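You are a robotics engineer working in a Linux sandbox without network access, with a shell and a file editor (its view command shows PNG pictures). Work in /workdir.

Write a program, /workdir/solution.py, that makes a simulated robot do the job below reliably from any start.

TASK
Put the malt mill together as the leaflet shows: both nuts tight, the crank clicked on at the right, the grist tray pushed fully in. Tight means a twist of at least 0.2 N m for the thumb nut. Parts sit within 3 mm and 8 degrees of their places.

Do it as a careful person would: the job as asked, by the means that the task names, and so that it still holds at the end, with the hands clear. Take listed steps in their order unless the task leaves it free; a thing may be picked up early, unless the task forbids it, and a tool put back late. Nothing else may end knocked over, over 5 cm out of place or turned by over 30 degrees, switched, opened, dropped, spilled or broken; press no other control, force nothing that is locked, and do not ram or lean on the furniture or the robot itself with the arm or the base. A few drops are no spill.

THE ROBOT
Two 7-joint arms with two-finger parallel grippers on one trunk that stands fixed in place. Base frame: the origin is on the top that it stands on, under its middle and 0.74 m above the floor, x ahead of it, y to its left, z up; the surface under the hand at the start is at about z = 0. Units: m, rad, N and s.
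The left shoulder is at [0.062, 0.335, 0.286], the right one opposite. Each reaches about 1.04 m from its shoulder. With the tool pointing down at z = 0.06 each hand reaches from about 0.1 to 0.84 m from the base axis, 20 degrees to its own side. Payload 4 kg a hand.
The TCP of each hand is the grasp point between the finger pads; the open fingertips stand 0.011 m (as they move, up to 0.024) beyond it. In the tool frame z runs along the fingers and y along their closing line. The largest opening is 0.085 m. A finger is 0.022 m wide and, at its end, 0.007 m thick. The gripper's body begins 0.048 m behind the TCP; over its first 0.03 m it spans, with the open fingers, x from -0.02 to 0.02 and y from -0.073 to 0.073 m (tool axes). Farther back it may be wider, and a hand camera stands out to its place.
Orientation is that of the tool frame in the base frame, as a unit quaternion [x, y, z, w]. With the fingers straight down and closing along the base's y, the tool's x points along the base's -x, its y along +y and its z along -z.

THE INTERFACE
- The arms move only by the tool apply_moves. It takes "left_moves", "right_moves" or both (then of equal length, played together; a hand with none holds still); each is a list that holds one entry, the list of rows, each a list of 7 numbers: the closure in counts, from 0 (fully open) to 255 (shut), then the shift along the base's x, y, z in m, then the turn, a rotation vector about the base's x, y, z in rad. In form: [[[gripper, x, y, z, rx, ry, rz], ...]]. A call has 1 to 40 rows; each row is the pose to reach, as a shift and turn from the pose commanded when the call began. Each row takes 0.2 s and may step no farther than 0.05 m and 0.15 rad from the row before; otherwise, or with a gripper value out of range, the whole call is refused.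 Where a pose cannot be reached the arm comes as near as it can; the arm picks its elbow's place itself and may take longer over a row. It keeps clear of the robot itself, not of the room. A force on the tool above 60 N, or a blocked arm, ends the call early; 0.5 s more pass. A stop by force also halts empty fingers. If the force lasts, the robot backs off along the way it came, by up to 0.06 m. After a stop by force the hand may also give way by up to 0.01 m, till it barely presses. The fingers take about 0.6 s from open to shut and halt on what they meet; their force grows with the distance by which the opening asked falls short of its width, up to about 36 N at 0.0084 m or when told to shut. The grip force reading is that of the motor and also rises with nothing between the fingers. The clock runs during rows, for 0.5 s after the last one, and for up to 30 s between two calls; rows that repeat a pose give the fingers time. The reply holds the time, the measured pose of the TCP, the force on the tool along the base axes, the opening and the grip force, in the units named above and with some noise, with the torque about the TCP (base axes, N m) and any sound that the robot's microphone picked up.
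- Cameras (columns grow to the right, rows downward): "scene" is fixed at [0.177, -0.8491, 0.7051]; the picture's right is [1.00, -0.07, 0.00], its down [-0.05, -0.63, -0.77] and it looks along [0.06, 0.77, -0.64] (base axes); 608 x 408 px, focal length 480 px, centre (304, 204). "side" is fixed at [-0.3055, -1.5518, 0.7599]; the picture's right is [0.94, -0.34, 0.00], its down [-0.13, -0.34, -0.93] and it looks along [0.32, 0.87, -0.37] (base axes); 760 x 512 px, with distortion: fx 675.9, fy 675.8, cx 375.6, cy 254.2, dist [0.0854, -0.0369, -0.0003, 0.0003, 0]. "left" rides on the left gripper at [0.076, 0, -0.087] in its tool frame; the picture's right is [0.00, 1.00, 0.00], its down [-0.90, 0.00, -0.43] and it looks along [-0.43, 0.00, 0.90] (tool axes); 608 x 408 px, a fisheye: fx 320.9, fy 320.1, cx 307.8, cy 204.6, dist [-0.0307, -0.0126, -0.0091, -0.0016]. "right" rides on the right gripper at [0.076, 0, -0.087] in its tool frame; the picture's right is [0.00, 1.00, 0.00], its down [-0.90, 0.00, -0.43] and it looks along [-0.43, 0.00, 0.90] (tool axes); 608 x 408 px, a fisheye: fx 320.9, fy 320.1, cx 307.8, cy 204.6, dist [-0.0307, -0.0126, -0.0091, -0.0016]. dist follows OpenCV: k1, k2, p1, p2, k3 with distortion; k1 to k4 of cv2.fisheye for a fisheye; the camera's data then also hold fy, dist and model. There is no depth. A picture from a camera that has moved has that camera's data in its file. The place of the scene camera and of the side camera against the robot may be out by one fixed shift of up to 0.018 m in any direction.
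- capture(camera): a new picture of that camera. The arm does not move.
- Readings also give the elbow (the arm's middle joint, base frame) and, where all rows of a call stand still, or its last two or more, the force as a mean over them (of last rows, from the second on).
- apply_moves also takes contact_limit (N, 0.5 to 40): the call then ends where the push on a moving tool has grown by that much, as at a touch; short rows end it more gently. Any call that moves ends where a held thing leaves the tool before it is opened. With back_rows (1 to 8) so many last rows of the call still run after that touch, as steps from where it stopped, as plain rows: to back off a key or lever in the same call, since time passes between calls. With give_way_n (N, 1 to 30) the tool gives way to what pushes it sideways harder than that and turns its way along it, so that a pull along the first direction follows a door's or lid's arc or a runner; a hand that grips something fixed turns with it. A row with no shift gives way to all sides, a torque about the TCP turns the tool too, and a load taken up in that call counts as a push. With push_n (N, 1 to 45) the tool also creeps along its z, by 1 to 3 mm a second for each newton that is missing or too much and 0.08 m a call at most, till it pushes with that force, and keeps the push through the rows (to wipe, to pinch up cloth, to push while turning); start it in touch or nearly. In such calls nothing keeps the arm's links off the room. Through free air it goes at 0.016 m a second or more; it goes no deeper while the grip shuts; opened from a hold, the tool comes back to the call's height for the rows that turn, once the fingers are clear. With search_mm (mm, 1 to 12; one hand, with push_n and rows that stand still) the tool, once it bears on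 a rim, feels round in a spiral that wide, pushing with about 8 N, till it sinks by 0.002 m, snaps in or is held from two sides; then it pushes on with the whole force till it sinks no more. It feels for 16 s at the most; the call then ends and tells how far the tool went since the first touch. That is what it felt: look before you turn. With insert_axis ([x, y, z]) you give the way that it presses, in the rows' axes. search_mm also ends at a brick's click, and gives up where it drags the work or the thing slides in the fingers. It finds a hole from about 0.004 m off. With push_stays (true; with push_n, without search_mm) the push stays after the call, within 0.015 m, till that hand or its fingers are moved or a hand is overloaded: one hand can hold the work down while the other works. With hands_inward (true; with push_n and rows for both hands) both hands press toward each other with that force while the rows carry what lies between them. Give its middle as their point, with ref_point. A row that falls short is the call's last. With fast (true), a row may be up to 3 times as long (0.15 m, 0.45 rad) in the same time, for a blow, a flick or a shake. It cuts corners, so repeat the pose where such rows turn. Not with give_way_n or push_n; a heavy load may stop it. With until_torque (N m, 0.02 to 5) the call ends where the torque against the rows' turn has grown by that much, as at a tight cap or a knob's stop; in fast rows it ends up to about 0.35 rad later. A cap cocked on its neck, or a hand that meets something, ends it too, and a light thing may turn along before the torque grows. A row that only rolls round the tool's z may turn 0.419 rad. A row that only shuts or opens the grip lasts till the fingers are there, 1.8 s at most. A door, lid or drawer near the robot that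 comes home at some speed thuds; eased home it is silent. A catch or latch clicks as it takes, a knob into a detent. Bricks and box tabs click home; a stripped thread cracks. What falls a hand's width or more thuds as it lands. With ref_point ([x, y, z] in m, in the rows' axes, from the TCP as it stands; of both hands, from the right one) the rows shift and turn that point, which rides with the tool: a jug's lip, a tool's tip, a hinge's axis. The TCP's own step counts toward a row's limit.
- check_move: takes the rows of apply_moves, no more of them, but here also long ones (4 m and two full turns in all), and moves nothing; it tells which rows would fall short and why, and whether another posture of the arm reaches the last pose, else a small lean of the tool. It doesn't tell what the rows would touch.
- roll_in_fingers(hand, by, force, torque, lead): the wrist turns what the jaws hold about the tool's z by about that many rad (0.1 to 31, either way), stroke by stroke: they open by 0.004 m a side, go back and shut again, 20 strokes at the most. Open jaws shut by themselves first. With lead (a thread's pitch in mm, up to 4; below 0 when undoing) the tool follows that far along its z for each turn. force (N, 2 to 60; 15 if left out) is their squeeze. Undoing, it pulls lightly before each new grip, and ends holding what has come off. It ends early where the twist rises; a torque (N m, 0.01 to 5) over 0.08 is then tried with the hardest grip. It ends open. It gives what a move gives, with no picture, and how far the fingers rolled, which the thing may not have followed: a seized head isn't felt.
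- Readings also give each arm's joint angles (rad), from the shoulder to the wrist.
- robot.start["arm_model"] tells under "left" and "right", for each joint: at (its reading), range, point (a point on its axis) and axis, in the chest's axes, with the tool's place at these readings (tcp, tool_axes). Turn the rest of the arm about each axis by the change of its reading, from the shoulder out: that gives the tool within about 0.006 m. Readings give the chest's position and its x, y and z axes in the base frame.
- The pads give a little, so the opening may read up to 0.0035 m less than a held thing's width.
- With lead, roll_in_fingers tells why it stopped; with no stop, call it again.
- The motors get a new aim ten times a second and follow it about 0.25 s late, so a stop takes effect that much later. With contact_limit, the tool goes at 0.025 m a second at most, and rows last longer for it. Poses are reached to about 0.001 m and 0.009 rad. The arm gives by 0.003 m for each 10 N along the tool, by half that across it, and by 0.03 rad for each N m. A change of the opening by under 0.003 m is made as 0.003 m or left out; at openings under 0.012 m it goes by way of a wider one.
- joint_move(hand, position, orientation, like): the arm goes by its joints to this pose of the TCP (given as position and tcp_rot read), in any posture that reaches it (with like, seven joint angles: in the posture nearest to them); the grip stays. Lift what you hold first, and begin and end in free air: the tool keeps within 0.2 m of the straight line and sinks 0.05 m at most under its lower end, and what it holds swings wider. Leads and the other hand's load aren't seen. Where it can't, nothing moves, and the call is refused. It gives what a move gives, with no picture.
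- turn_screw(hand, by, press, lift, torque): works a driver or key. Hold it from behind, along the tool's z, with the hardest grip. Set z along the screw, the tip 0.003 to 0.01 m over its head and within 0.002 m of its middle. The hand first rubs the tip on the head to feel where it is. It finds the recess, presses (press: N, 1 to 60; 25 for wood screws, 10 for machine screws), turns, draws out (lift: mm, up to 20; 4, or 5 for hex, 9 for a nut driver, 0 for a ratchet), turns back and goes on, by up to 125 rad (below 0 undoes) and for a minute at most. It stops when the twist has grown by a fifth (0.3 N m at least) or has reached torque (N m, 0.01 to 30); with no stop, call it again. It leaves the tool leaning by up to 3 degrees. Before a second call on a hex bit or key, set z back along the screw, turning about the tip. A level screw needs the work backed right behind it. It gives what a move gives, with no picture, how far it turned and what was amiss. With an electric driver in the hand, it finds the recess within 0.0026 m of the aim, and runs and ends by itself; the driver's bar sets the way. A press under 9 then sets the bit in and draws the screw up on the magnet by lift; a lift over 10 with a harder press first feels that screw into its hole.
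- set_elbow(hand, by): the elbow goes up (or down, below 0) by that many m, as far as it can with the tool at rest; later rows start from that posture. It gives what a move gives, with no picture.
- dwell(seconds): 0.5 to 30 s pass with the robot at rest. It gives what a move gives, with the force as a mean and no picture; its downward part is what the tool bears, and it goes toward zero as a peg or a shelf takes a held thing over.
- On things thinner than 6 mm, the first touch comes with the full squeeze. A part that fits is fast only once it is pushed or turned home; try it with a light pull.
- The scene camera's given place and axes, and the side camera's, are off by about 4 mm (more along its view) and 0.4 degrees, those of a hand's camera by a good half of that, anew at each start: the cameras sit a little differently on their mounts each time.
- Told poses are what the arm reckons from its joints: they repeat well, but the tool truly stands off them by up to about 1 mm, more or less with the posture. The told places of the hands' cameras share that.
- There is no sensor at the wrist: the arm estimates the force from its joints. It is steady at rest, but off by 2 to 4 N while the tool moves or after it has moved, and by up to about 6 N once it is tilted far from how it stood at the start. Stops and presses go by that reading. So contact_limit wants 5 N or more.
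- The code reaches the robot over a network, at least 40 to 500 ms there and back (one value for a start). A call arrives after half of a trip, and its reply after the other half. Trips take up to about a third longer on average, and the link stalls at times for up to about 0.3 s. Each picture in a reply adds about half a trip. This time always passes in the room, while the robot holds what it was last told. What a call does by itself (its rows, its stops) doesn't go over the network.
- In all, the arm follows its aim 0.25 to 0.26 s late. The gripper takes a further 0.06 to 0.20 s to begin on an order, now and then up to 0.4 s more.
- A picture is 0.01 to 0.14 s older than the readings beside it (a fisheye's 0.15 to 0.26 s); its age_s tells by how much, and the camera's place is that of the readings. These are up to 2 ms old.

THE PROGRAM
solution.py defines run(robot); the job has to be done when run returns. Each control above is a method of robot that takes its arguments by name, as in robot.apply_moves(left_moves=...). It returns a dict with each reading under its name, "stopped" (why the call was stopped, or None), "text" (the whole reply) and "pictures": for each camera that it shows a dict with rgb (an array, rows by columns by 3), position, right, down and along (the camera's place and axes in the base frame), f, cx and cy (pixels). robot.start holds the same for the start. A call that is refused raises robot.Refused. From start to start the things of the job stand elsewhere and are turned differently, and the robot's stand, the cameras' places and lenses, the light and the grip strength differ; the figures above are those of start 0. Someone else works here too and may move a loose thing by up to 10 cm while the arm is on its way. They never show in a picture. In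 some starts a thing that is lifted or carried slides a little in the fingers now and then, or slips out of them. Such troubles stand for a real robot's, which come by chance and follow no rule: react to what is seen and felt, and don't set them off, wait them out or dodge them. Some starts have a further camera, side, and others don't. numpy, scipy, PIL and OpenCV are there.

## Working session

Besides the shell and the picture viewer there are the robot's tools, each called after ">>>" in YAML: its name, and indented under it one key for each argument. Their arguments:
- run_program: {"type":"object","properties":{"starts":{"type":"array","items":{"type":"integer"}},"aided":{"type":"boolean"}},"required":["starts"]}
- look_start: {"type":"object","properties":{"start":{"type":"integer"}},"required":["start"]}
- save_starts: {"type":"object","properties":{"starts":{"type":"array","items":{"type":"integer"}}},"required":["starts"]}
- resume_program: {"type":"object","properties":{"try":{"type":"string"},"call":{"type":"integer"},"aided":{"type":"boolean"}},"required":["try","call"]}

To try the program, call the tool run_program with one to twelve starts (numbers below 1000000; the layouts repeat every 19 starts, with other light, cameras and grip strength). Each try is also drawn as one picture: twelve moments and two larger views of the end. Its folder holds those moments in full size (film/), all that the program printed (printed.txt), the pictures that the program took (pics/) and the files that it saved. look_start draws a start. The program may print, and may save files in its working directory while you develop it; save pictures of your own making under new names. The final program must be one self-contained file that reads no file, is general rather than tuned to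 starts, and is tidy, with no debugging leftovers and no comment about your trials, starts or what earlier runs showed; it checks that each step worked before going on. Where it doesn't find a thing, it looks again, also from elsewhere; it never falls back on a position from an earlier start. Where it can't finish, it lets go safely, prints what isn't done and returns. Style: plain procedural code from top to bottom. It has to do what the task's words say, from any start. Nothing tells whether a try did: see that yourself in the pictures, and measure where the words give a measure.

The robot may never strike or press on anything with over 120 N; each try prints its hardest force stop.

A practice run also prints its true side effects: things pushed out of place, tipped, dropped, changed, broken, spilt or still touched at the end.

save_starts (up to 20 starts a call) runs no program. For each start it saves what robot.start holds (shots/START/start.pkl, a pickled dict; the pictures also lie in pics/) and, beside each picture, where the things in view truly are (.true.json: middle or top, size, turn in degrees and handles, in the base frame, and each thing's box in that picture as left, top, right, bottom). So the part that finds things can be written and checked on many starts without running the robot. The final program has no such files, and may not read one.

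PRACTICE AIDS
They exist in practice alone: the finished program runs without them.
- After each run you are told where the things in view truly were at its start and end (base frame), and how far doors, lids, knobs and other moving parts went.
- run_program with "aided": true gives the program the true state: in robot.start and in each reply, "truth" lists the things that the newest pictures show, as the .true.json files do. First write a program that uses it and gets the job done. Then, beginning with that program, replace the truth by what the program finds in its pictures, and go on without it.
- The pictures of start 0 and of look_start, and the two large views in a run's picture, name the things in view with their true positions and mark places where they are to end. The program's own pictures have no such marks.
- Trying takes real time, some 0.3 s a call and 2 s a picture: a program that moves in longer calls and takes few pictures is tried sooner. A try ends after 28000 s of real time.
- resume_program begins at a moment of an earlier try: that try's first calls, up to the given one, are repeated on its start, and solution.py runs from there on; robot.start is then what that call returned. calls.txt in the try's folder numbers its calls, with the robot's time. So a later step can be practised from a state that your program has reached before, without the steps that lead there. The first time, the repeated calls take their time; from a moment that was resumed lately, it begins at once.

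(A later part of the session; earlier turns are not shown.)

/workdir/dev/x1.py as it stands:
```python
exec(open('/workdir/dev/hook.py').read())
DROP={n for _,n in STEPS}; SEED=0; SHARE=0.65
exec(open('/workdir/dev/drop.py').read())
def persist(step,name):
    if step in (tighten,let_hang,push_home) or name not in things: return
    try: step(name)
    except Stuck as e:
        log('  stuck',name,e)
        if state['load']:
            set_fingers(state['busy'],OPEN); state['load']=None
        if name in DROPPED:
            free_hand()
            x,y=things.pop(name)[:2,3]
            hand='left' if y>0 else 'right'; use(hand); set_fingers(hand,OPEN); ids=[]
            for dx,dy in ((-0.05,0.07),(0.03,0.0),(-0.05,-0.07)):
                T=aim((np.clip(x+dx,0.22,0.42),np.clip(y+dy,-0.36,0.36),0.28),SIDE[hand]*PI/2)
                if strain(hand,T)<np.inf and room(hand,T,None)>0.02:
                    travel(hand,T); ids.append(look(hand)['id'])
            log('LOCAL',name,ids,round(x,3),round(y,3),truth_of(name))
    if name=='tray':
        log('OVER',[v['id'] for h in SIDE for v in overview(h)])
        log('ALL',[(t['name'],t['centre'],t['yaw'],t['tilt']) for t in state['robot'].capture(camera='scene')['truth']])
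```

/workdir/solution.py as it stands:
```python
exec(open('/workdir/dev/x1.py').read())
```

```bash
cd /workdir; cat src/f_job.py; cat dev/hook.py; cat dev/drop.py
```

```text
# ---------------------------------------------------------------- taking and putting

IN_HAND = [2 * MM, 0.4 * MM, 1.5 * MM, 0.015, 0.05, 0.015]
SEATED = [2 * MM, 2 * MM, 1.5 * MM, 0.03, 0.03, 0.03]


def push(hand, end, way, beyond=0.012, limit=10):
    """Go slowly to a pose and beyond it along a direction, till the tool meets something; returns how far it is short."""
    move(hand, flat(*way * beyond) @ end, 0.005, contact_limit=limit)
    return (end - tool(hand))[:3, 3] @ way


def frame_shift(view):
    """How the frame stands in this view against its noted pose, which makes up for the arm's own small error."""
    T, backing = fit("frame", [view], things["frame"], [1.2 * MM, 1.2 * MM, 0.5 * MM, 0, 0, 0.004], 6)
    return T @ inv(things["frame"]) if backing > 0.3 else np.eye(4)


def pick(name, hand, way):
    """Look at a part from where the hand comes in, and lift it."""
    set_fingers(hand, OPEN)
    travel(hand, backed(things[name] @ way["tool"], 0.09))
    round_on_top = kind_of(name) == "nut" and abs(things[name][2, 2]) > 0.9
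    T, backing = fit(name, [look(hand)], things[name], LYING[:5] + [0 if round_on_top else 0.08], 12)
    if backing < 0.6 * SURE.get(kind_of(name), 0.55):
        raise Stuck("it is not where it was")
    things[name], grip = T, T @ way["tool"]
    set_fingers(hand, way["open"] * MM)
    move(hand, backed(grip, 0.04))
    if push(hand, grip, grip[:3, 2], 0) > 3 * MM:
        raise Stuck("the fingers met something on their way down")
    set_fingers(hand, 0)
    if not max(way["width"] / 2, way["width"] - 4 * MM) < reading(hand, "width") < way["width"] + 3 * MM:
        raise Stuck("the fingers did not close on it as they should")
    missed = (inv(grip) @ tool(hand))[:3, 3] * [1, 0, 1]
    state["load"] = {**way, "name": name, "from": T, "tool": way["tool"] @ pose(missed)}
    move(hand, raised(tool(hand), 0.03), 0.015)
    check_hold(hand)


def take(name, goals, off):
    """Pick a part up in a way that serves for one of the goals, after shifting or turning it over if need be.

    Returns the hand and the goal."""
    for _ in range(4):
        plan = choose(name, goals, off)
        if plan:
            pick(name, *plan[:2])
            return plan[0], plan[2]
        plan = choose(name, free_spots(name), 0.03 * Z)
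        if plan is None:
            raise Stuck("no hand can take it")
        pick(name, *plan[:2])
        set_down(plan[0], plan[2])
    raise Stuck("no grasp serves for its seat")


def bring(hand, goal, off):
    """Carry the load to this shift off its goal, and line it up by sight; returns the tool's pose at the goal."""
    load, name = state["load"], state["load"]["name"]
    travel(hand, flat(*off) @ goal @ load["tool"])
    for _ in range(3):
        view = look(hand)
        T, backing = fit(name, [view], things[name], IN_HAND, 14, view["tool"])
        if backing > 0.25:
            things[name], load["tool"] = T, inv(T) @ view["tool"]
        end = frame_shift(view) @ goal @ load["tool"]
        near = distance(tool(hand), flat(*off) @ end) < 3 * MM
        settle(hand, flat(*off) @ end)
        check_hold(hand)
        if near:
            break
    return end


def insert(hand, goal, off, beyond=0.012):
    """Lead the load to its goal from this shift off it; where it catches, feel for the way in, then look again."""
    way = -off / np.linalg.norm(off)
    for _ in range(3):
        end = bring(hand, goal, off)
        short = push(hand, end, way, beyond)
        check_hold(hand)
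        if short > 2.5 * MM:
            play(hand, [tool(hand)] * 2, search_mm=3, push_n=10, insert_axis=way.tolist())
            check_hold(hand)
        short = (end - tool(hand))[:3, 3] @ way
        if short < 2.5 * MM:
            return
        move(hand, flat(*off + way * short) @ tool(hand), 0.015)
    raise Stuck("it does not go in")


def release(hand, away=None):
    """Open the fingers as far as there is room, and draw them back by this shift or else along their own axis."""
    load, T = state["load"], tool(hand)
    things[load["name"]], state["load"] = T @ inv(load["tool"]), None
    poses, least = [backed(T, by) for by in (0, 0.02, 0.06)], round(load["width"] / MM) + 4
    set_fingers(hand, MM * next((mm for mm in range(load["open"], least, -2) if hand_fits(poses, mm, [load["name"]])), least))
    move(hand, backed(T, 0.07) if away is None else flat(*away) @ T, 0.02)


def set_down(hand, spot):
    name = state["load"]["name"]
    push(hand, bring(hand, spot, 0.03 * Z), -Z)
    release(hand)
    things[name] = spot


def sits(name, T, goal):
    return np.abs(bounds(name, T) - bounds(name, goal)).max() < 3 * MM


def check_seat(hand, name, goal):
    """Look at a part that was let go, and make sure that it sits on its seat."""
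    set_fingers(hand, OPEN)
    view = look(hand)
    things[name], backing = fit(name, [view], goal, SEATED, 8)
    if backing < 0.25 or not sits(name, things[name], frame_shift(view) @ goal):
        raise Stuck("it does not sit on its seat")
    things[name] = goal


# ---------------------------------------------------------------- the steps of the leaflet

# kind -> (its seats in the frame in mm, its turns there, the height from which it is lowered)
SEATS = {"roller": ([(0, 0, 91.5)], [0], 0.04), "plate": ([(21, 0, 68)], [0, PI], 0.045),
         "cap": ([(0, 40, 98), (0, -40, 98)], [0, PI], 0.042),
         "nut": ([(-21, 40, 116), (-21, -40, 116)], np.arange(8) * PI / 4, 0.024),
         "hopper": ([(21, 0, 110)], [0, PI], 0.028), "guard": ([(21, 0, 174)], [0, PI], 0.034)}


def lower_in(name):
    """Lower a part onto a free seat of its kind."""
    places, yaws, height = SEATS[kind_of(name)]
    twins = [T for other, T in things.items() if other != name and kind_of(other) == kind_of(name)]
    goals = [things["frame"] @ flat(*np.array(at) * MM, yaw) for at, yaw in product(places, yaws)]
    goals = [T for T in goals if all(distance(T, twin) > 0.015 for twin in twins)]
    if kind_of(name) == "cap":
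        goals += [T @ pose((0, 0, 11.9 * MM), PI * X) for T in goals if abs(things[name][2, 2]) < 0.5]
    if not any(sits(name, things[name], goal) for goal in goals):
        hand, goal = take(name, [(T, 0) for T in goals], height * Z)
        insert(hand, goal, height * Z)
        release(hand)
        check_seat(hand, name, goal)


def spin(hand, angle, sink=0.0):
    """Let the tool sink a little along its axis, then roll it clockwise about that axis."""
    axis = tool(hand)[:3, 2]
    call("apply_moves", **{f"{hand}_moves": [[[state["closure"][hand], *(axis * sink).tolist(), *(axis * a).tolist()]
                                              for a in np.linspace(0, angle, int(abs(angle) / 0.38) + 2)]]})


def tighten(name):
    """Run a nut down its stud with a light grip, then twist it firmly and test that twist."""
    hand, (x, y, z) = state["busy"], things[name][:3, 3]
    T = from_polar(hand, *polar(hand, aim((x, y, z + 3 * MM + fingertip(0.025))))[:3], 0, 0, 0)
    set_fingers(hand, OPEN)
    travel(hand, raised(T, 0.06))
    T[:2, 3] = fit(name, [look(hand)], things[name], [1.5 * MM, 1.5 * MM, 0, 0, 0, 0], 8)[0][:2, 3]
    set_fingers(hand, 0.035)
    if push(hand, T, -Z, 0) > 3 * MM:
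        raise Stuck("the fingers met something on their way down")
    spin(hand, -2.2)
    for _ in range(8):
        set_fingers(hand, 0.021)
        spin(hand, 4.4)
        set_fingers(hand, 0.035)
        spin(hand, -4.4, 0.7 * MM)
    for _ in range(4):
        call("roll_in_fingers", hand=hand, by=3.0, force=60, torque=0.45, lead=1.0)
        stopped = call("roll_in_fingers", hand=hand, by=0.8, force=60, torque=0.25, lead=1.0)["stopped"]
        state["closure"][hand] = closure_for(0.038)
        if "twist" in (stopped or ""):
            break
        spin(hand, -2.2 - SIDE[hand] * reading(hand, "joint angles")[6])
    else:
        raise Stuck("it does not come tight")
    move(hand, raised(tool(hand), 0.07), 0.02)
    check_seat(hand, name, things["frame"] @ flat(*(inv(things["frame"]) @ things[name])[:2, 3], 0.11))


def on_shaft(angle):
    """The crank's pose on the shaft; at angle 0 it hangs straight down."""
    return things["frame"] @ pose((0, -0.055, 0.0915), (0, PI / 2 + angle, 0))


def click_on(name):
    """Push the crank onto the roller's shaft till it clicks."""
    way = things["frame"][:3, 1]
    hand, goal = take(name, [(on_shaft(level + angle), abs(angle) / 2)
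                             for level, angle in product((PI / 2, -PI / 2), (0, 0.2, -0.2))], -0.032 * way)
    state["readings"].pop("heard", None)
    insert(hand, goal, -0.032 * way)
    for limit in (20, 26, 32):
        if "snap" not in state["readings"].get("heard", ""):
            push(hand, tool(hand), way, 0.04, limit)
    if "snap" not in state["readings"].get("heard", ""):
        raise Stuck("it does not click")
    release(hand, (0, -0.05, 0.01))
    things[name] = on_shaft(0)


def let_hang(name):
    """Bring the crank's handle straight under the shaft, as the leaflet shows it."""
    def round_handle(angle):
        return aim(apply(on_shaft(angle), (0.06, -0.045, 0)), PI / 2, 0.55) @ flat(0, 0, 0.005 - fingertip(0.022))

    hand, before, lead = "right", flat(0, -0.05, 0.02), 0.0
    use(hand)
    set_fingers(hand, OPEN)
    travel(hand, before @ round_handle(0))
    for count in range(4):
        view = look(hand)
        T, backing = max((fit(name, [view], on_shaft(angle), [MM, 2 * MM, MM, 0, 0.1, 0], 6, on_shaft(0))
                          for angle in np.linspace(-0.45, 0.45, 7)), key=lambda found: found[1])
        angle = turn_of(inv(on_shaft(0)) @ T)[1]
        if backing < 0.25:
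            raise Stuck("it does not hang on the shaft")
        if abs(angle) < 0.04 or count == 3:
            return
        lead = np.clip(lead - angle * (1 if count else 0.5), -0.2, 0.2)
        set_fingers(hand, 0.045)
        move(hand, before @ round_handle(angle))
        move(hand, round_handle(angle), 0.005, contact_limit=10)
        set_fingers(hand, 0.022)
        move(hand, round_handle(lead), 0.005)
        set_fingers(hand, 0.045)
        move(hand, before @ round_handle(0), 0.02)
        set_fingers(hand, OPEN)


def slide_in(name):
    """Set the tray into the frame's opening."""
    off = -0.072 * things["frame"][:3, 0]
    hand, goal = take(name, [(things["frame"] @ flat(-0.027, 0, 0.01), 0)], off)
    insert(hand, goal, off, 0)
    push(hand, tool(hand), -Z, 0.018)
    release(hand, (-0.03, 0, 0.04))


def push_home(name):
    """Push the tray in with shut fingers till it stops."""
    hand, way = state["busy"], things["frame"][:3, 0]
    T = things["frame"] @ aim((-0.0795, 0, 0.016), 0, 0.2) @ flat(0, 0, -fingertip(0))
    set_fingers(hand, 0)
    travel(hand, flat(*-0.045 * way) @ T)
    short = push(hand, T, way, limit=12)
    move(hand, flat(-0.04, 0, 0.03) @ T, 0.02)
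    check_seat(hand, name, things["frame"] @ flat(0.001, 0, 0.004))
    if short > 2 * MM:
        raise Stuck("it stopped short")


STEPS = [(lower_in, "roller"), (lower_in, "plate"), (lower_in, "cap 1"), (lower_in, "cap 2"),
         (lower_in, "nut 1"), (tighten, "nut 1"), (lower_in, "nut 2"), (tighten, "nut 2"),
         (lower_in, "hopper"), (lower_in, "guard"), (click_on, "crank"), (let_hang, "crank"),
         (slide_in, "tray"), (push_home, "tray")]


def free_hand():
    """Put back what the busy hand holds, or else open it and draw it back."""
    hand = state["busy"]
    if state["load"]:
        set_down(hand, state["load"]["from"])
    else:
        set_fingers(hand, min(OPEN, reading(hand, "width") + 0.01))
        if room(hand, tool(hand), None) < 0.02:
            move(hand, backed(tool(hand), 0.05), 0.02)


def persist(step, name):
    """Do a step; where it goes wrong, free the hand, look for the part if it is still loose, and begin again."""
    for attempt in range(8):
        try:
            if attempt:
                free_hand()
            if name not in things or (attempt and step in (lower_in, click_on, slide_in)):
                find_again(name)
            return step(name)
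        except Stuck as trouble:
            print(f"{name}: {trouble}")
            if name not in things:
                break
    raise Stuck(f"the {name} could not be put on")


def clear_hands():
    """Let go of everything, and take both hands out to the sides."""
    for action, *arguments in ((free_hand,), (park, "left"), (park, "right")):
        try:
            action(*arguments)
        except (Stuck, state["robot"].Refused) as trouble:
            print(trouble)


def run(robot):
    things.clear()
    things["trunk"] = np.eye(4)
    state.update(robot=robot, readings=dict(robot.start), busy=None, load=None, mount={hand: np.eye(4) for hand in SIDE},
                 closure={hand: closure_for(robot.start[f"{hand}_width"]) for hand in SIDE})
    steps = list(STEPS)
    try:
        survey()
        while steps:
            persist(*steps[0])
            steps.pop(0)
        print("The mill is put together.")
    except (Stuck, robot.Refused) as trouble:
        print(f"Not done ({trouble}):", ", ".join(dict.fromkeys(name for _, name in steps)))
    clear_hands()
# development wrapper: logs calls, fits and truth into log.txt, and keeps the views
exec(open('/workdir/dev/load.py').read())
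import traceback,builtins,copy,os
LOG=open('log.txt','w'); VIEWS=[]; SNAP={}; NCALL=[0]
def log(*a): builtins.print(*a,file=LOG,flush=True)
def print(*a): log('PRINT',*a); builtins.print(*[str(x)[:150] for x in a])
def mm(v): return '('+','.join(f'{x/MM:.1f}' for x in v)+')'
def dg(v): return '('+','.join(f'{np.degrees(x):.1f}' for x in v)+')'
_call=call
def call(control,**a):
    r=_call(control,**a); NCALL[0]+=1
    h=a.get('hand') or ('left' if 'left_moves' in a else 'right')
    if r['stopped'] or 'heard' in r or control=='roll_in_fingers' or 'contact_limit' in a or 'push_n' in a:
        ex={k:v for k,v in r.items() if not k.startswith(('left','right','chest','text','truth','pictures','stop','arm_model')) and k!='t'}
        log(f"    {control[:5]} t{r['t']} {h[0]} p{mm(r[h+'_position'])} F{r[h+'_force']} w{r[h+'_width']/MM:.1f} q{np.round(r[h+'_joint angles'],1)}",ex,'touch' if 'force on the tool changed' in (r['stopped'] or '') else (r['stopped'] or '')[:150])
        if 'search_mm' in a: log('      ',[l for l in r['text'].split('\n') if not l.startswith(('left','right','chest','t:'))])
    return r
_look=look
def look(hand):
    v=_look(hand); v['id']=len(VIEWS); v['t']=state['readings']['t']; v['fits']=[]; VIEWS.append(v); v['things']=dict(things); v['mount']=dict(state['mount'])
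    return v
_fit=fit; QUIET=[0]
def fit(name,views,T,spread,slack=0,axes=None):
    U,b=_fit(name,views,T,spread,slack,axes)
    if not QUIET[0]:
        A=pose(T[:3,3]) if axes is None else axes
        d=A[:3,:3].T@(U[:3,3]-T[:3,3]); r=A[:3,:3].T@turn_of(U@inv(T))
        log(f"    fit {name} v{[v['id'] for v in views]} b{b:.2f} d{mm(d)} r{dg(r)} at{mm(U[:3,3])}")
        for v in views: v['fits'].append((name,T,U,b))
    return U,b
def _quiet(f):
    def g(*a,**k):
        QUIET[0]+=1
        try: r=f(*a,**k)
        finally: QUIET[0]-=1
        if f.__name__=='find_parts': log('  parts',{n:mm(T[:2,3]) for n,T in things.items()})
        if f.__name__=='suspects': log('    suspects',[v['id'] for v in a[1]],[mm(bounds(a[0],T).mean(0)) for T in r])
        if f.__name__=='closely': log('    closely',[v['id'] for v in a[1]],round(r[0],2),r[1] is not None and (mm(bounds(a[0],r[1]).mean(0)),tilt(r[1]))); [v['fits'].append((a[0],a[2],r[1],r[0])) for v in a[1] if r[1] is not None]
        return r
    return g
def tilt(T): return round(np.degrees(np.arccos(np.clip(T[2,2],-1,1))))
for _n in ('find_parts','find_frame','find_leaflet','suspects','closely'): globals()[_n]=_quiet(globals()[_n])
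_choose=choose; _feasible=feasible; NF=[0]
def feasible(*a): NF[0]+=1; return _feasible(*a)
def choose(name,goals,off):
    t0=time.process_time(); n=NF[0]; r=_choose(name,goals,off)
    log(f'  choose {name} of {len(goals)} cpu {time.process_time()-t0:.1f} checks {NF[0]-n}',r and (r[0],'lean',180-tilt(things[name]@r[1]['tool']),180-tilt(r[2]@r[1]['tool']),'to',mm(r[2][:3,3]),tilt(r[2])))
    return r
def _trace(f):
    def g(*a,**k):
        log(f"{'' if f.__name__=='persist' else '  '}{f.__name__} t{state['readings']['t']}",*[getattr(x,'__name__',x) for x in a if isinstance(x,str) or callable(x)],*[f"cost {x['cost']:.1f} w{x['width']/MM:.0f}" for x in a if isinstance(x,dict)])
        if f.__name__=='persist': SNAP[state['readings']['t']]=(a[0].__name__,a[1],dict(things),copy.deepcopy({k:v for k,v in state.items() if k not in('robot','readings')}))
        try: r=f(*a,**k)
        except Exception as e:
            if f.__name__=='persist' or not isinstance(e,Stuck): log('EXC',repr(e),'' if isinstance(e,Stuck) else traceback.format_exc()[-700:])
            raise
        if f.__name__=='calibrate': log('    ',round(r,2),mm(things['frame'][:3,3]),mm(state['mount'][a[0]][:3,3]))
        if f.__name__=='pick': log('    width',reading(a[1],'width'),'grip',reading(a[1],'grip_force'))
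        if f.__name__=='persist' and 'truth' in state['robot'].start:
            tr=state['robot'].capture(camera='scene').get('truth',[]); log('  TRUTH',[(t['centre'],t['yaw'],t['tilt']) for t in tr if kind_of(a[1]) in t['name']])
        return r
    return g
for _n in ('persist','pick','bring','release','set_down','check_seat','free_hand','find_again','calibrate'): globals()[_n]=_trace(globals()[_n])
_run=run
def run(robot):
    t0=time.time()
    try: _run(robot)
    finally:
        log('END t',state['readings']['t'],'real',round(time.time()-t0),state['readings'].get('stops so far'))
        for v in VIEWS: v.pop('image',None); v['rgb']=cv2.imencode('.png',v['rgb'])[1]
        pickle.dump((VIEWS,SNAP),open('views.pkl','wb'))
# development: lets chosen parts go in mid-carry
import random
RND=random.Random(start_no()*7+SEED); DROPPED=set()
_play=play
def play(hand,poses,**o):
    L=state['load']
    if L and L['name'] in DROP and L['name'] not in DROPPED and len(poses)>14 and not o and distance(poses[0],poses[-1])>0.08:
        DROPPED.add(L['name'])
        k=min(38,RND.randint(3,max(4,int(len(poses)*SHARE))))
        rows=rows_for(hand,poses[:min(40,k+4)])
        rows=rows[:next((i for i,r in enumerate(rows) if np.linalg.norm(r[4:])>2.9),len(rows))]; k=min(k,len(rows)-1)
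        for r in rows[k:]: r[0]=closure_for(L['width']+0.005)
        call('apply_moves',**{f'{hand}_moves':[rows]}); state['closure'][hand]=rows[-1][0]
        call('dwell',seconds=0.6)
        T=poses[k]@inv(L['tool'])
        rows=[[255,0,0,0,0,0,0]]; call('apply_moves',**{f'{hand}_moves':[rows]}); state['closure'][hand]=255.0
        log('DROP',L['name'],f'row {k}/{len(poses)} from',mm(T[:3,3]),'to',truth_of(L['name']))
        return 'the held thing left the tool'
    return _play(hand,poses,**o)
def truth_of(name):
    tr=state['robot'].capture(camera='scene').get('truth',[])
    return [(t['centre'],t['yaw'],t['tilt']) for t in tr if kind_of(name) in t['name']]
```

```bash
cd /workdir; cat dev/load.py; echo "exec(open('/workdir/dev/hook.py').read())" > solution.py
```

```text
import glob,pickle,time
for _f in sorted(glob.glob('/workdir/src/[a-z]_*.py')): exec(compile(open(_f).read(),_f,'exec'))
np.set_printoptions(precision=4, suppress=True, linewidth=200)
def brief(h,tag=''):
    r=state['readings']; print(tag,h[0],'t',r['t'],'p',r[h+'_position'],'tw',round(twist_now(h),1),round(polar(h,tool(h))[3],1),'F',r[h+'_force'],'T',r[h+'_ft_torque'],'w',r[h+'_width'],'q',np.round(r[h+'_joint angles'],1),(r['stopped'] or '')[:90],r.pop('heard',''))
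def where(name):
    r=state['robot'].capture(camera='scene'); print('   truth',name,[(t['centre'],t['yaw'],t['tilt'],t['foot_top_z']) for t in r.get('truth',[]) if name in t['name']])
SHOTS=[]
def shot(h,name=None):
    r=state['robot'].capture(camera=h); p=r['pictures'][h]
    SHOTS.append((name,h,p,{k:v for k,v in {**state['readings'],**r}.items() if k not in('pictures','text')}))
def dump(name='shots.pkl'): pickle.dump(SHOTS,open(name,'wb'))
def begin(robot):
    state.update(robot=robot,readings=dict(robot.start),closure={h:float(np.clip(255*(1-robot.start[h+'_width']/0.0853),0,255)) for h in SIDE},busy='right',mount={h:np.eye(4) for h in SIDE})
def from_truth(L):
    out={}; D=np.radians
    for t in L:
        x,y,z=t['centre']; a=D(t['yaw']); n=t['name'].split()[-1]
        if n=='roller': out[n]=flat(x,y+0.0115,0.0225); out['cradle']=flat(x,y+0.0115); out['frame']=flat(x-0.049,y+0.2605); out['wall']=out['frame']; out['trunk']=np.eye(4)
        if n=='plate': out[n]=flat(x,y,0.004); out['rack']=flat(x,y)
        if n in('cap','nut'):
            k=n+' 1' if n+' 1' not in out else n+' 2'; out[k]=flat(x,y,0,a+PI/2)
        if n in('hopper','guard'): out[n]=flat(x,y,0,a+PI/2)
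        if n=='crank': out[n]=flat(x,y,0.011,a)@flat(-0.030,0.0315)
        if n=='tray': out[n]=flat(x,y,0,a+PI/2)@flat(0.0115,0)
        if n=='leaflet' and y>-0.25: out[n]=flat(x,y,0,a+PI/2)@flat(-0.0965,0)
    return out
def true_layout(k):
    import sys; sys.path.insert(0,'/workdir/dev'); from lay import layout
    return from_truth(layout(k%19).values())

def pack(views): return [{k:v for k,v in w.items() if k!='image'} for w in views]
def unpack(views):
    for v in views: v['image']=cv2.GaussianBlur(v['rgb'].astype(np.float32),(0,0),0.6)
    return views
def draw(view,items,scale=2,gamma=1.0):
    im=cv2.resize(view['rgb'][:,:,::-1],None,fx=scale,fy=scale,interpolation=cv2.INTER_CUBIC)
    im=(255*(im/255.)**gamma).astype(np.uint8)
    for name,T in items:
        i=visible(view,name,T)
        for u,v in (project(view,apply(inv(camera(view))@T,shape(kind_of(name))['points'][i]))+0.5)*scale-0.5:
            cv2.circle(im,(int(u*16),int(v*16)),14,(0,255,0),-1,cv2.LINE_AA,4)
    return im[::-1,::-1].copy()
def start_no():
    import os; return int(os.getcwd().split('start')[-1])
```

>>> run_program:
  starts: [38,40,50,47]
  aided: true

```text
start 38: the program ran to its end; ended at 944 s after 460 calls; force stops 0; side effects: none; picture: runs/022_start38/film.png
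truly, at the start (base frame, m): fluted roller middle [0.446, -0.291, 0.023], turned 180.0 degrees; crush plate middle [0.265, -0.16, 0.032], turned -90.0 degrees; bearing cap middle [0.197, -0.031, 0.006], turned -168.0 degrees; bearing cap middle [0.251, 0.018, 0.006], turned 22.0 degrees; hopper middle [0.47, 0.31, 0.042], turned 47.0 degrees; finger guard middle [0.159, 0.21, 0.014], turned -167.0 degrees; grist tray middle [0.298, -0.414, 0.02], turned -94.0 degrees; thumb nut middle [0.271, 0.09, 0.007], turned 48.0 degrees; thumb nut middle [0.381, 0.106, 0.007], turned 142.0 degrees; crank middle [0.431, -0.155, 0.011], turned 18.0 degrees; leaflet middle [0.593, 0.008, 0.133], turned -89.0 degrees
truly, at the end (base frame, m): fluted roller middle [0.397, -0.04, 0.092], turned 180.0 degrees; crush plate middle [0.418, -0.03, 0.096], turned 90.0 degrees; bearing cap middle [0.397, -0.07, 0.104], turned 90.0 degrees; bearing cap middle [0.397, 0.01, 0.104], turned -90.0 degrees; hopper middle [0.418, -0.03, 0.152], turned -90.0 degrees; finger guard middle [0.418, -0.03, 0.188], turned 90.0 degrees; grist tray middle [0.385, -0.029, 0.024], turned -90.0 degrees; thumb nut middle [0.376, -0.07, 0.117], turned 27.0 degrees; thumb nut middle [0.376, 0.01, 0.117], turned 126.0 degrees; crank middle [0.394, -0.117, 0.062], turned 180.0 degrees; stop end middle [0.27, -0.595, 0.019], turned -90.0 degrees; stop end middle [0.27, -0.545, 0.019], turned -90.0 degrees; stop end middle [0.27, -0.495, 0.019], turned -90.0 degrees; drilled pipe middle [0.392, -0.594, 0.017], turned -90.0 degrees; drilled pipe middle [0.392, -0.544, 0.017], turned -90.0 degrees; drilled pipe middle [0.392, -0.494, 0.017], turned -90.0 degrees
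tray: the fingers did not close on it as they should
The mill is put together.

start 40: the program ran to its end; ended at 1096 s after 538 calls; force stops 0; side effects: none; picture: runs/022_start40/film.png
truly, at the start (base frame, m): fluted roller middle [0.446, -0.241, 0.023], turned 180.0 degrees; crush plate middle [0.265, -0.11, 0.032], turned -90.0 degrees; bearing cap middle [0.201, 0.318, 0.006], turned -90.0 degrees; bearing cap middle [0.246, -0.013, 0.006], turned 35.0 degrees; hopper middle [0.558, 0.267, 0.042], turned -107.0 degrees; finger guard middle [0.401, 0.287, 0.014], turned -4.0 degrees; grist tray middle [0.275, -0.331, 0.02], turned -65.0 degrees; thumb nut middle [0.31, 0.153, 0.007], turned 130.0 degrees; thumb nut middle [0.455, 0.136, 0.007], turned -57.0 degrees; crank middle [0.36, -0.166, 0.011], turned -15.0 degrees; leaflet middle [0.626, -0.049, 0.133], turned -93.0 degrees
truly, at the end (base frame, m): fluted roller middle [0.397, 0.01, 0.092], turned 180.0 degrees; crush plate middle [0.418, 0.02, 0.096], turned 90.0 degrees; bearing cap middle [0.397, -0.02, 0.104], turned -90.0 degrees; bearing cap middle [0.397, 0.06, 0.104], turned -90.0 degrees; hopper middle [0.417, 0.019, 0.152], turned 90.0 degrees; finger guard middle [0.416, 0.019, 0.188], turned -90.0 degrees; grist tray middle [0.385, 0.021, 0.024], turned -90.0 degrees; thumb nut middle [0.376, 0.06, 0.117], turned 103.0 degrees; thumb nut middle [0.376, -0.02, 0.117], turned -89.0 degrees; crank middle [0.396, -0.067, 0.062], turned 180.0 degrees; stop end middle [0.27, -0.545, 0.019], turned -90.0 degrees; stop end middle [0.27, -0.495, 0.019], turned -90.0 degrees; drilled pipe middle [0.392, -0.544, 0.017], turned -90.0 degrees; stop end middle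 [0.27, -0.445, 0.019], turned -90.0 degrees; drilled pipe middle [0.392, -0.494, 0.017], turned -90.0 degrees; drilled pipe middle [0.392, -0.444, 0.017], turned -90.0 degrees
cap 1: it slipped out of the fingers
cap 2: the fingers did not close on it as they should
guard: it slipped out of the fingers
crank: it slipped out of the fingers
The mill is put together.

start 50: the program ran to its end; ended at 863 s after 400 calls; force stops 0; side effects: none; picture: runs/022_start50/film.png
truly, at the start (base frame, m): fluted roller middle [0.396, -0.241, 0.023], turned 180.0 degrees; crush plate middle [0.215, -0.11, 0.032], turned -90.0 degrees; bearing cap middle [0.084, 0.175, 0.006], turned -137.0 degrees; bearing cap middle [0.241, 0.038, 0.006], turned -96.0 degrees; hopper middle [0.443, 0.32, 0.042], turned 137.0 degrees; finger guard middle [0.284, 0.382, 0.014], turned -176.0 degrees; grist tray middle [0.301, -0.335, 0.02], turned 85.0 degrees; thumb nut middle [0.263, 0.225, 0.007], turned 105.0 degrees; thumb nut middle [0.394, 0.167, 0.007], turned -13.0 degrees; crank middle [0.224, -0.226, 0.011], turned -16.0 degrees; leaflet middle [0.557, -0.045, 0.133], turned -89.0 degrees; drilled pipe middle [0.342, -0.444, 0.017], turned -90.0 degrees
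truly, at the end (base frame, m): fluted roller middle [0.347, 0.01, 0.092], turned 180.0 degrees; crush plate middle [0.368, 0.02, 0.096], turned 90.0 degrees; bearing cap middle [0.347, -0.02, 0.104], turned 90.0 degrees; bearing cap middle [0.347, 0.06, 0.104], turned -89.0 degrees; hopper middle [0.367, 0.02, 0.152], turned 90.0 degrees; finger guard middle [0.368, 0.021, 0.188], turned 90.0 degrees; grist tray middle [0.336, 0.021, 0.024], turned -90.0 degrees; thumb nut middle [0.326, 0.06, 0.117], turned 79.0 degrees; thumb nut middle [0.326, -0.02, 0.117], turned -36.0 degrees; crank middle [0.347, -0.067, 0.062], turned 0.0 degrees; stop end middle [0.22, -0.545, 0.019], turned -90.0 degrees; drilled pipe middle [0.342, -0.544, 0.017], turned -90.0 degrees; stop end middle [0.22, -0.495, 0.019], turned -90.0 degrees; drilled pipe middle [0.342, -0.494, 0.017], turned -90.0 degrees; stop end middle [0.22, -0.445, 0.019], turned -90.0 degrees; drilled pipe middle [0.342, -0.444, 0.017], turned -90.0 degrees
The mill is put together.

start 47: the program ran to its end; ended at 807 s after 390 calls; force stops 0; side effects: none; picture: runs/022_start47/film.png
truly, at the start (base frame, m): fluted roller middle [0.446, -0.291, 0.023], turned 180.0 degrees; crush plate middle [0.265, -0.16, 0.032], turned -90.0 degrees; bearing cap middle [0.235, -0.083, 0.006], turned 97.0 degrees; bearing cap middle [0.27, 0.027, 0.006], turned 140.0 degrees; hopper middle [0.535, 0.266, 0.042], turned 122.0 degrees; finger guard middle [0.302, 0.311, 0.014], turned -65.0 degrees; grist tray middle [0.18, -0.355, 0.02], turned 148.0 degrees; thumb nut middle [0.271, 0.14, 0.007], turned 53.0 degrees; thumb nut middle [0.364, 0.093, 0.007], turned 84.0 degrees; crank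 middle [0.339, -0.22, 0.011], turned -12.0 degrees; leaflet middle [0.608, -0.088, 0.133], turned -86.0 degrees
truly, at the end (base frame, m): fluted roller middle [0.397, -0.04, 0.092], turned 180.0 degrees; crush plate middle [0.418, -0.03, 0.096], turned 90.0 degrees; bearing cap middle [0.397, 0.01, 0.104], turned 90.0 degrees; bearing cap middle [0.397, -0.07, 0.104], turned 90.0 degrees; hopper middle [0.418, -0.03, 0.152], turned 90.0 degrees; finger guard middle [0.417, -0.03, 0.188], turned -90.0 degrees; grist tray middle [0.385, -0.031, 0.024], turned -89.0 degrees; thumb nut middle [0.376, 0.01, 0.117], turned 30.0 degrees; thumb nut middle [0.376, -0.07, 0.117], turned 69.0 degrees; crank middle [0.396, -0.117, 0.062], turned 180.0 degrees; stop end middle [0.27, -0.595, 0.019], turned -90.0 degrees; stop end middle [0.27, -0.545, 0.019], turned -90.0 degrees; stop end middle [0.27, -0.495, 0.019], turned -90.0 degrees; drilled pipe middle [0.392, -0.594, 0.017], turned -90.0 degrees; drilled pipe middle [0.392, -0.544, 0.017], turned -90.0 degrees; drilled pipe middle [0.392, -0.494, 0.017], turned -90.0 degrees
The mill is put together.
```

```bash
cd /workdir; for s in 38 47; do echo == $s; awk '/persist.*tighten/{p=1} /persist.*lower_in/{p=0} p' runs/022_start$s/log.txt | cut -c1-260; done; tail -1 runs/022_start*/log.txt
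```

```text
== 38
persist t297.3 tighten nut 1
    fit nut 1 v[27] b0.59 d(-0.0,0.3,0.0) r(0.0,0.0,0.0) at(376.8,10.7,116.0)
    apply t308.0 l p(376.0,10.5,143.0) F[1.1, -1.1, 0.9] w34.4 q[ 0.7  0.5 -0.1  1.7  0.1  0.9 -0.1] {} 
    roll_ t407.4 l p(375.8,10.6,136.5) F[0.7, -1.6, -0.8] w38.9 q[ 0.8  0.5  0.1  1.8 -0.   0.8  0.9] {'fingers rolled': 3.002, 'strokes': 2} 
    roll_ t421.5 l p(375.9,10.3,136.5) F[1.2, -0.3, -0.8] w39.3 q[ 0.7  0.5 -0.1  1.8  0.   0.8  1.2] {'fingers rolled': 0.279, 'strokes': 2} the twist at the wrist rose to the torque asked for
  check_seat t423.5 left nut 1
    fit nut 1 v[28] b0.59 d(-0.1,-0.0,0.1) r(0.2,-0.5,-0.0) at(376.7,10.4,110.1)
    fit frame v[28] b0.54 d(-0.3,-0.1,-0.1) r(0.0,0.0,-0.1) at(397.6,-29.7,-0.1)
  TRUTH [([0.271, 0.09, 0.007], 48.0, 0), ([0.376, 0.01, 0.117], 126.0, 0)]
persist t458.0 tighten nut 2
    fit nut 2 v[32] b0.62 d(0.1,-0.1,0.0) r(0.0,0.0,0.0) at(377.0,-69.7,116.0)
    apply t468.9 l p(377.0,-69.5,142.3) F[0.2, -0.9, 0.7] w35.3 q[ 0.9  0.6  0.   1.5 -0.   1.   0. ] {} 
    roll_ t569.2 l p(376.6,-69.6,136.4) F[1.1, -1.3, -1.0] w38.4 q[ 0.9  0.6 -0.   1.5 -0.   1.   0.8] {'fingers rolled': 3.002, 'strokes': 2} 
    roll_ t583.6 l p(376.2,-69.8,136.1) F[0.6, 0.2, -1.2] w39.3 q[ 0.8  0.6 -0.1  1.5  0.1  1.   1.2] {'fingers rolled': 0.279, 'strokes': 2} the twist at the wrist rose to the torque asked for
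  check_seat t585.5 left nut 2
    fit nut 2 v[33] b0.59 d(-0.1,-0.0,0.6) r(0.2,-0.2,0.0) at(376.8,-69.6,110.6)
    fit frame v[33] b0.57 d(0.1,0.0,-0.2) r(0.0,0.0,0.0) at(398.0,-29.5,-0.1)
  TRUTH [([0.376, -0.07, 0.117], 27.0, 0), ([0.376, 0.01, 0.117], 126.0, 0)]
== 47
persist t296.4 tighten nut 1
    fit nut 1 v[27] b0.55 d(1.0,1.2,0.0) r(0.0,0.0,0.0) at(376.4,11.0,116.0)
    apply t304.6 r p(376.0,10.8,142.5) F[-3.0, -1.3, 1.5] w34.8 q[ 0.5  0.6 -0.4  1.7  0.3  0.9 -0.2] {} 
    roll_ t403.7 r p(374.7,9.8,136.9) F[-2.3, -2.2, -1.1] w39.1 q[ 0.6  0.6 -0.3  1.7  0.2  0.9 -0.9] {'fingers rolled': 3.002, 'strokes': 2} 
    roll_ t416.4 r p(374.6,9.9,136.8) F[-2.5, -1.5, 0.2] w37.9 q[ 0.7  0.6 -0.3  1.7  0.2  0.9 -1. ] {'fingers rolled': 0.0, 'strokes': 2} the twist at the wrist rose to the torque asked for
  check_seat t418.4 right nut 1
    fit nut 1 v[28] b0.53 d(1.3,0.8,0.2) r(-0.4,0.2,-0.0) at(376.6,10.5,110.2)
    fit frame v[28] b0.52 d(1.5,0.9,0.1) r(0.0,0.0,0.0) at(397.8,-29.4,0.1)
  TRUTH [([0.376, 0.01, 0.117], 30.0, 0), ([0.364, 0.093, 0.007], 84.0, 0)]
persist t448.5 tighten nut 2
    fit nut 2 v[32] b0.57 d(1.1,1.0,0.0) r(0.0,0.0,0.0) at(376.3,-69.2,116.0)
    apply t457.1 r p(375.7,-69.0,142.3) F[-2.9, -2.3, -0.1] w34.3 q[ 0.4  0.5 -0.5  1.9  0.3  0.8 -0.3] {} 
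    roll_ t555.4 r p(375.7,-70.2,136.3) F[-1.5, -2.5, 0.0] w38.9 q[ 0.5  0.5 -0.3  1.9  0.2  0.8 -1. ] {'fingers rolled': 3.002, 'strokes': 2} 
    roll_ t569.1 r p(375.4,-69.9,136.1) F[-2.2, -1.8, 0.8] w39.1 q[ 0.5  0.5 -0.2  1.9  0.1  0.8 -1.2] {'fingers rolled': 0.035, 'strokes': 2} the twist at the wrist rose to the torque asked for
  check_seat t571.1 right nut 2
    fit nut 2 v[33] b0.52 d(1.4,0.9,0.2) r(-0.1,0.5,-0.0) at(376.6,-69.4,110.2)
    fit frame v[33] b0.47 d(1.3,0.6,-0.0) r(0.0,0.0,0.0) at(397.6,-29.7,-0.0)
  TRUTH [([0.376, 0.01, 0.117], 30.0, 0), ([0.376, -0.07, 0.117], 69.0, 0)]tail: option used in invalid context -- 1
```

View /workdir/runs/022_start38/film.png

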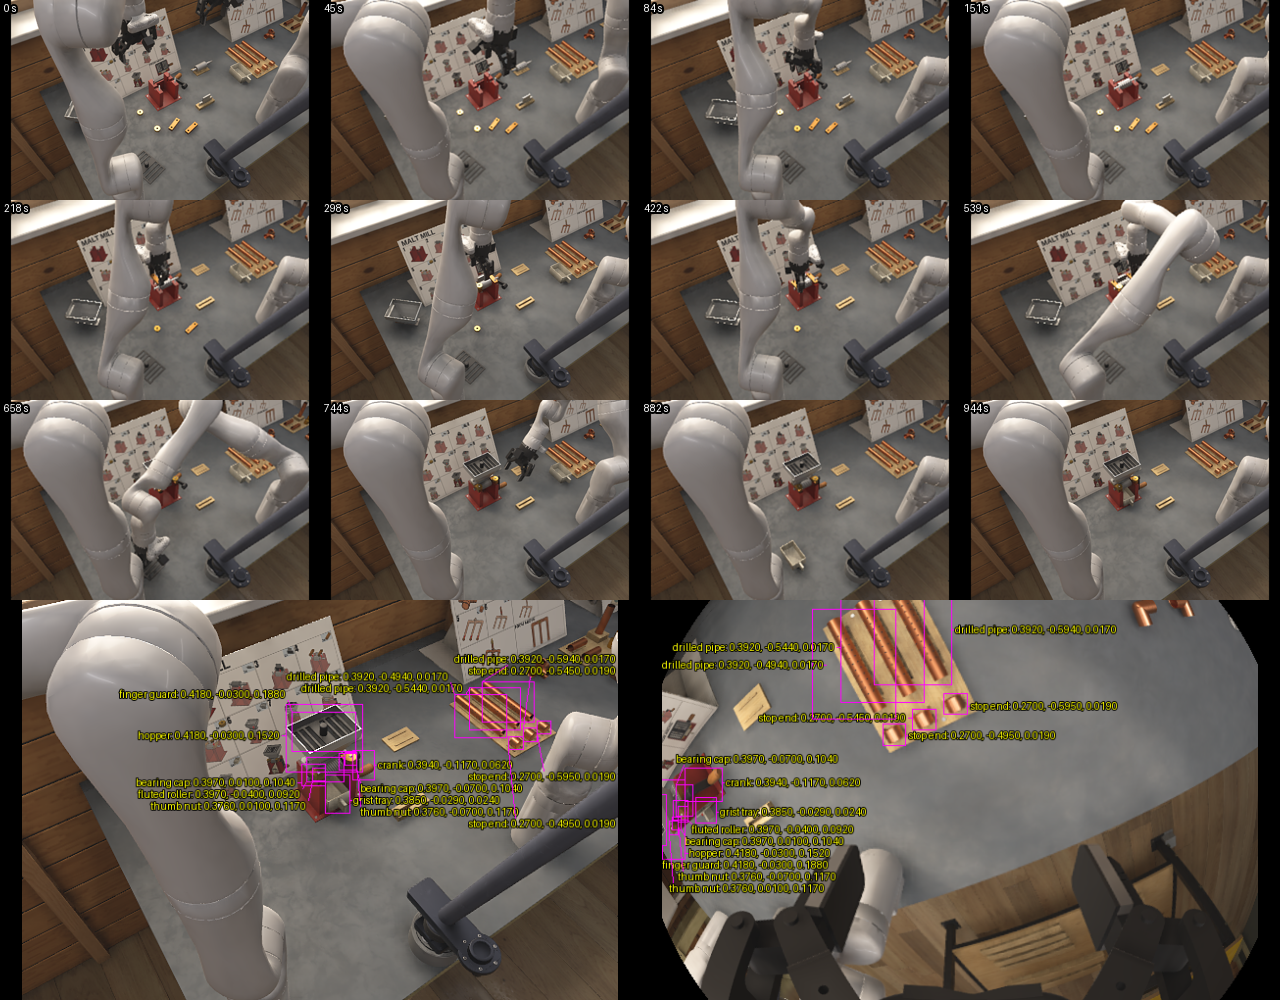

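```bash
cd /workdir; grep -il "nut" runs/0{0,1}*/printed.txt | head -20; for f in runs/022*/log.txt; do tail -n 1 $f; done; ls runs/012_start10 runs/013_start10
```

```text
runs/003_start10/printed.txt
runs/007_start10/printed.txt
runs/008_start10/printed.txt
runs/015_start1/printed.txt
runs/015_start10/printed.txt
runs/015_start4/printed.txt
runs/019_start38/printed.txt
runs/019_start40/printed.txt
runs/019_start41/printed.txt
runs/019_start42/printed.txt
runs/019_start43/printed.txt
runs/019_start44/printed.txt
runs/019_start45/printed.txt
runs/019_start46/printed.txt
runs/019_start47/printed.txt
runs/019_start49/printed.txt
runs/019_start50/printed.txt
runs/019_start51/printed.txt
END t 944.0 real 888 None
END t 1095.9 real 1033 None
END t 807.0 real 757 None
END t 863.3 real 832 None
runs/012_start10:
calls.txt
film
film.png
pics
printed.txt
shots.pkl
solution.py

runs/013_start10:
calls.txt
film
film.png
pics
printed.txt
solution.py
views.pkl
```

```bash
cd /workdir; for s in 40 50; do echo == $s; awk '/persist.*tighten/{p=1} /persist.*lower_in/{p=0} p' runs/022_start$s/log.txt | grep -v " fit " | cut -c1-260; done; grep -h "choose nut" runs/022*/log.txt
```

```text
== 40
persist t429.1 tighten nut 1
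    apply t436.8 r p(376.3,61.1,142.4) F[-0.1, 1.0, 0.2] w34.4 q[ 0.8  0.6 -0.1  1.5  0.1  1.  -0.1] {} 
    roll_ t539.2 r p(374.6,60.5,136.6) F[1.0, 0.6, -0.6] w38.4 q[ 0.7  0.6 -0.2  1.6  0.2  1.  -0.9] {'fingers rolled': 3.002, 'strokes': 2} 
    roll_ t553.1 r p(374.6,60.4,136.5) F[0.6, 0.7, 0.7] w39.2 q[ 0.8  0.6 -0.1  1.6  0.1  1.  -1.2] {'fingers rolled': 0.349, 'strokes': 2} the twist at the wrist rose to the torque asked for
  check_seat t555.0 right nut 1
  TRUTH [([0.376, 0.06, 0.117], 103.0, 0), ([0.455, 0.136, 0.007], -57.0, 0)]
persist t588.5 tighten nut 2
    apply t596.6 r p(375.4,-19.4,143.0) F[0.1, 0.1, -0.8] w34.8 q[ 0.5  0.5 -0.4  1.8  0.2  0.9 -0.2] {} 
    roll_ t707.0 r p(375.3,-19.6,136.1) F[-0.4, 0.5, -0.3] w38.0 q[ 0.3  0.7 -0.8  1.8  0.6  1.  -0.3] {'fingers rolled': 2.391, 'strokes': 3} the twist at the wrist rose to the torque asked for
    roll_ t719.6 r p(375.2,-20.1,135.0) F[-0.8, 0.4, -0.9] w38.0 q[ 0.3  0.6 -0.8  1.8  0.5  1.  -0.3] {'fingers rolled': 0.017, 'strokes': 2} the twist at the wrist rose to the torque asked for
  check_seat t721.6 right nut 2
  TRUTH [([0.376, 0.06, 0.117], 103.0, 0), ([0.376, -0.02, 0.117], -89.0, 0)]
== 50
persist t366.7 tighten nut 1
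    apply t374.9 r p(326.5,59.9,143.1) F[1.1, -0.6, 0.2] w34.8 q[ 0.8  0.6 -0.3  1.7  0.2  0.9 -0.1] {} 
    roll_ t475.9 r p(325.6,59.6,136.7) F[0.8, 0.3, -0.7] w38.4 q[ 0.8  0.6 -0.2  1.7  0.2  0.9 -0.9] {'fingers rolled': 3.002, 'strokes': 2} 
    roll_ t489.4 r p(325.7,59.9,136.5) F[0.6, 0.4, -0.9] w38.1 q[ 0.9  0.6 -0.1  1.7  0.1  0.9 -1.2] {'fingers rolled': 0.175, 'strokes': 2} the twist at the wrist rose to the torque asked for
  check_seat t491.4 right nut 1
  TRUTH [([0.326, 0.06, 0.117], 79.0, 0), ([0.394, 0.167, 0.007], -13.0, 0)]
persist t523.5 tighten nut 2
    apply t532.2 r p(326.8,-19.9,143.3) F[1.1, 0.2, 0.6] w35.2 q[ 0.6  0.5 -0.4  1.9  0.3  0.8 -0.2] {} 
    roll_ t631.2 r p(325.3,-20.2,137.6) F[0.8, -0.8, -1.0] w38.4 q[ 0.6  0.5 -0.3  1.9  0.2  0.8 -1. ] {'fingers rolled': 3.002, 'strokes': 2} 
    roll_ t645.5 r p(325.0,-20.0,137.8) F[1.7, 0.5, -0.9] w38.4 q[ 0.7  0.5 -0.2  1.9  0.1  0.8 -1.1] {'fingers rolled': 0.506, 'strokes': 2} the twist at the wrist rose to the torque asked for
  check_seat t647.6 right nut 2
  TRUTH [([0.326, 0.06, 0.117], 79.0, 0), ([0.326, -0.02, 0.117], -36.0, 0)]
  choose nut 1 of 16 cpu 2.3 checks 2 ('left', 'lean', 0, 0, 'to', '(376.8,10.4,116.0)', 0)
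  choose nut 2 of 8 cpu 2.5 checks 2 ('left', 'lean', 0, 0, 'to', '(376.9,-69.6,116.0)', 0)
  choose nut 1 of 16 cpu 2.1 checks 2 ('right', 'lean', 0, 0, 'to', '(376.0,58.8,116.0)', 0)
  choose nut 2 of 8 cpu 2.1 checks 2 ('right', 'lean', 0, 0, 'to', '(376.0,-21.2,116.0)', 0)
  choose nut 1 of 16 cpu 3.6 checks 2 ('right', 'lean', 0, 0, 'to', '(375.4,9.7,116.0)', 0)
  choose nut 2 of 8 cpu 2.2 checks 2 ('right', 'lean', 0, 0, 'to', '(375.2,-70.3,116.0)', 0)
  choose nut 1 of 16 cpu 1.9 checks 2 ('right', 'lean', 0, 0, 'to', '(325.0,60.0,116.0)', 0)
  choose nut 2 of 8 cpu 2.1 checks 2 ('right', 'lean', 0, 0, 'to', '(325.1,-20.0,116.0)', 0)
```

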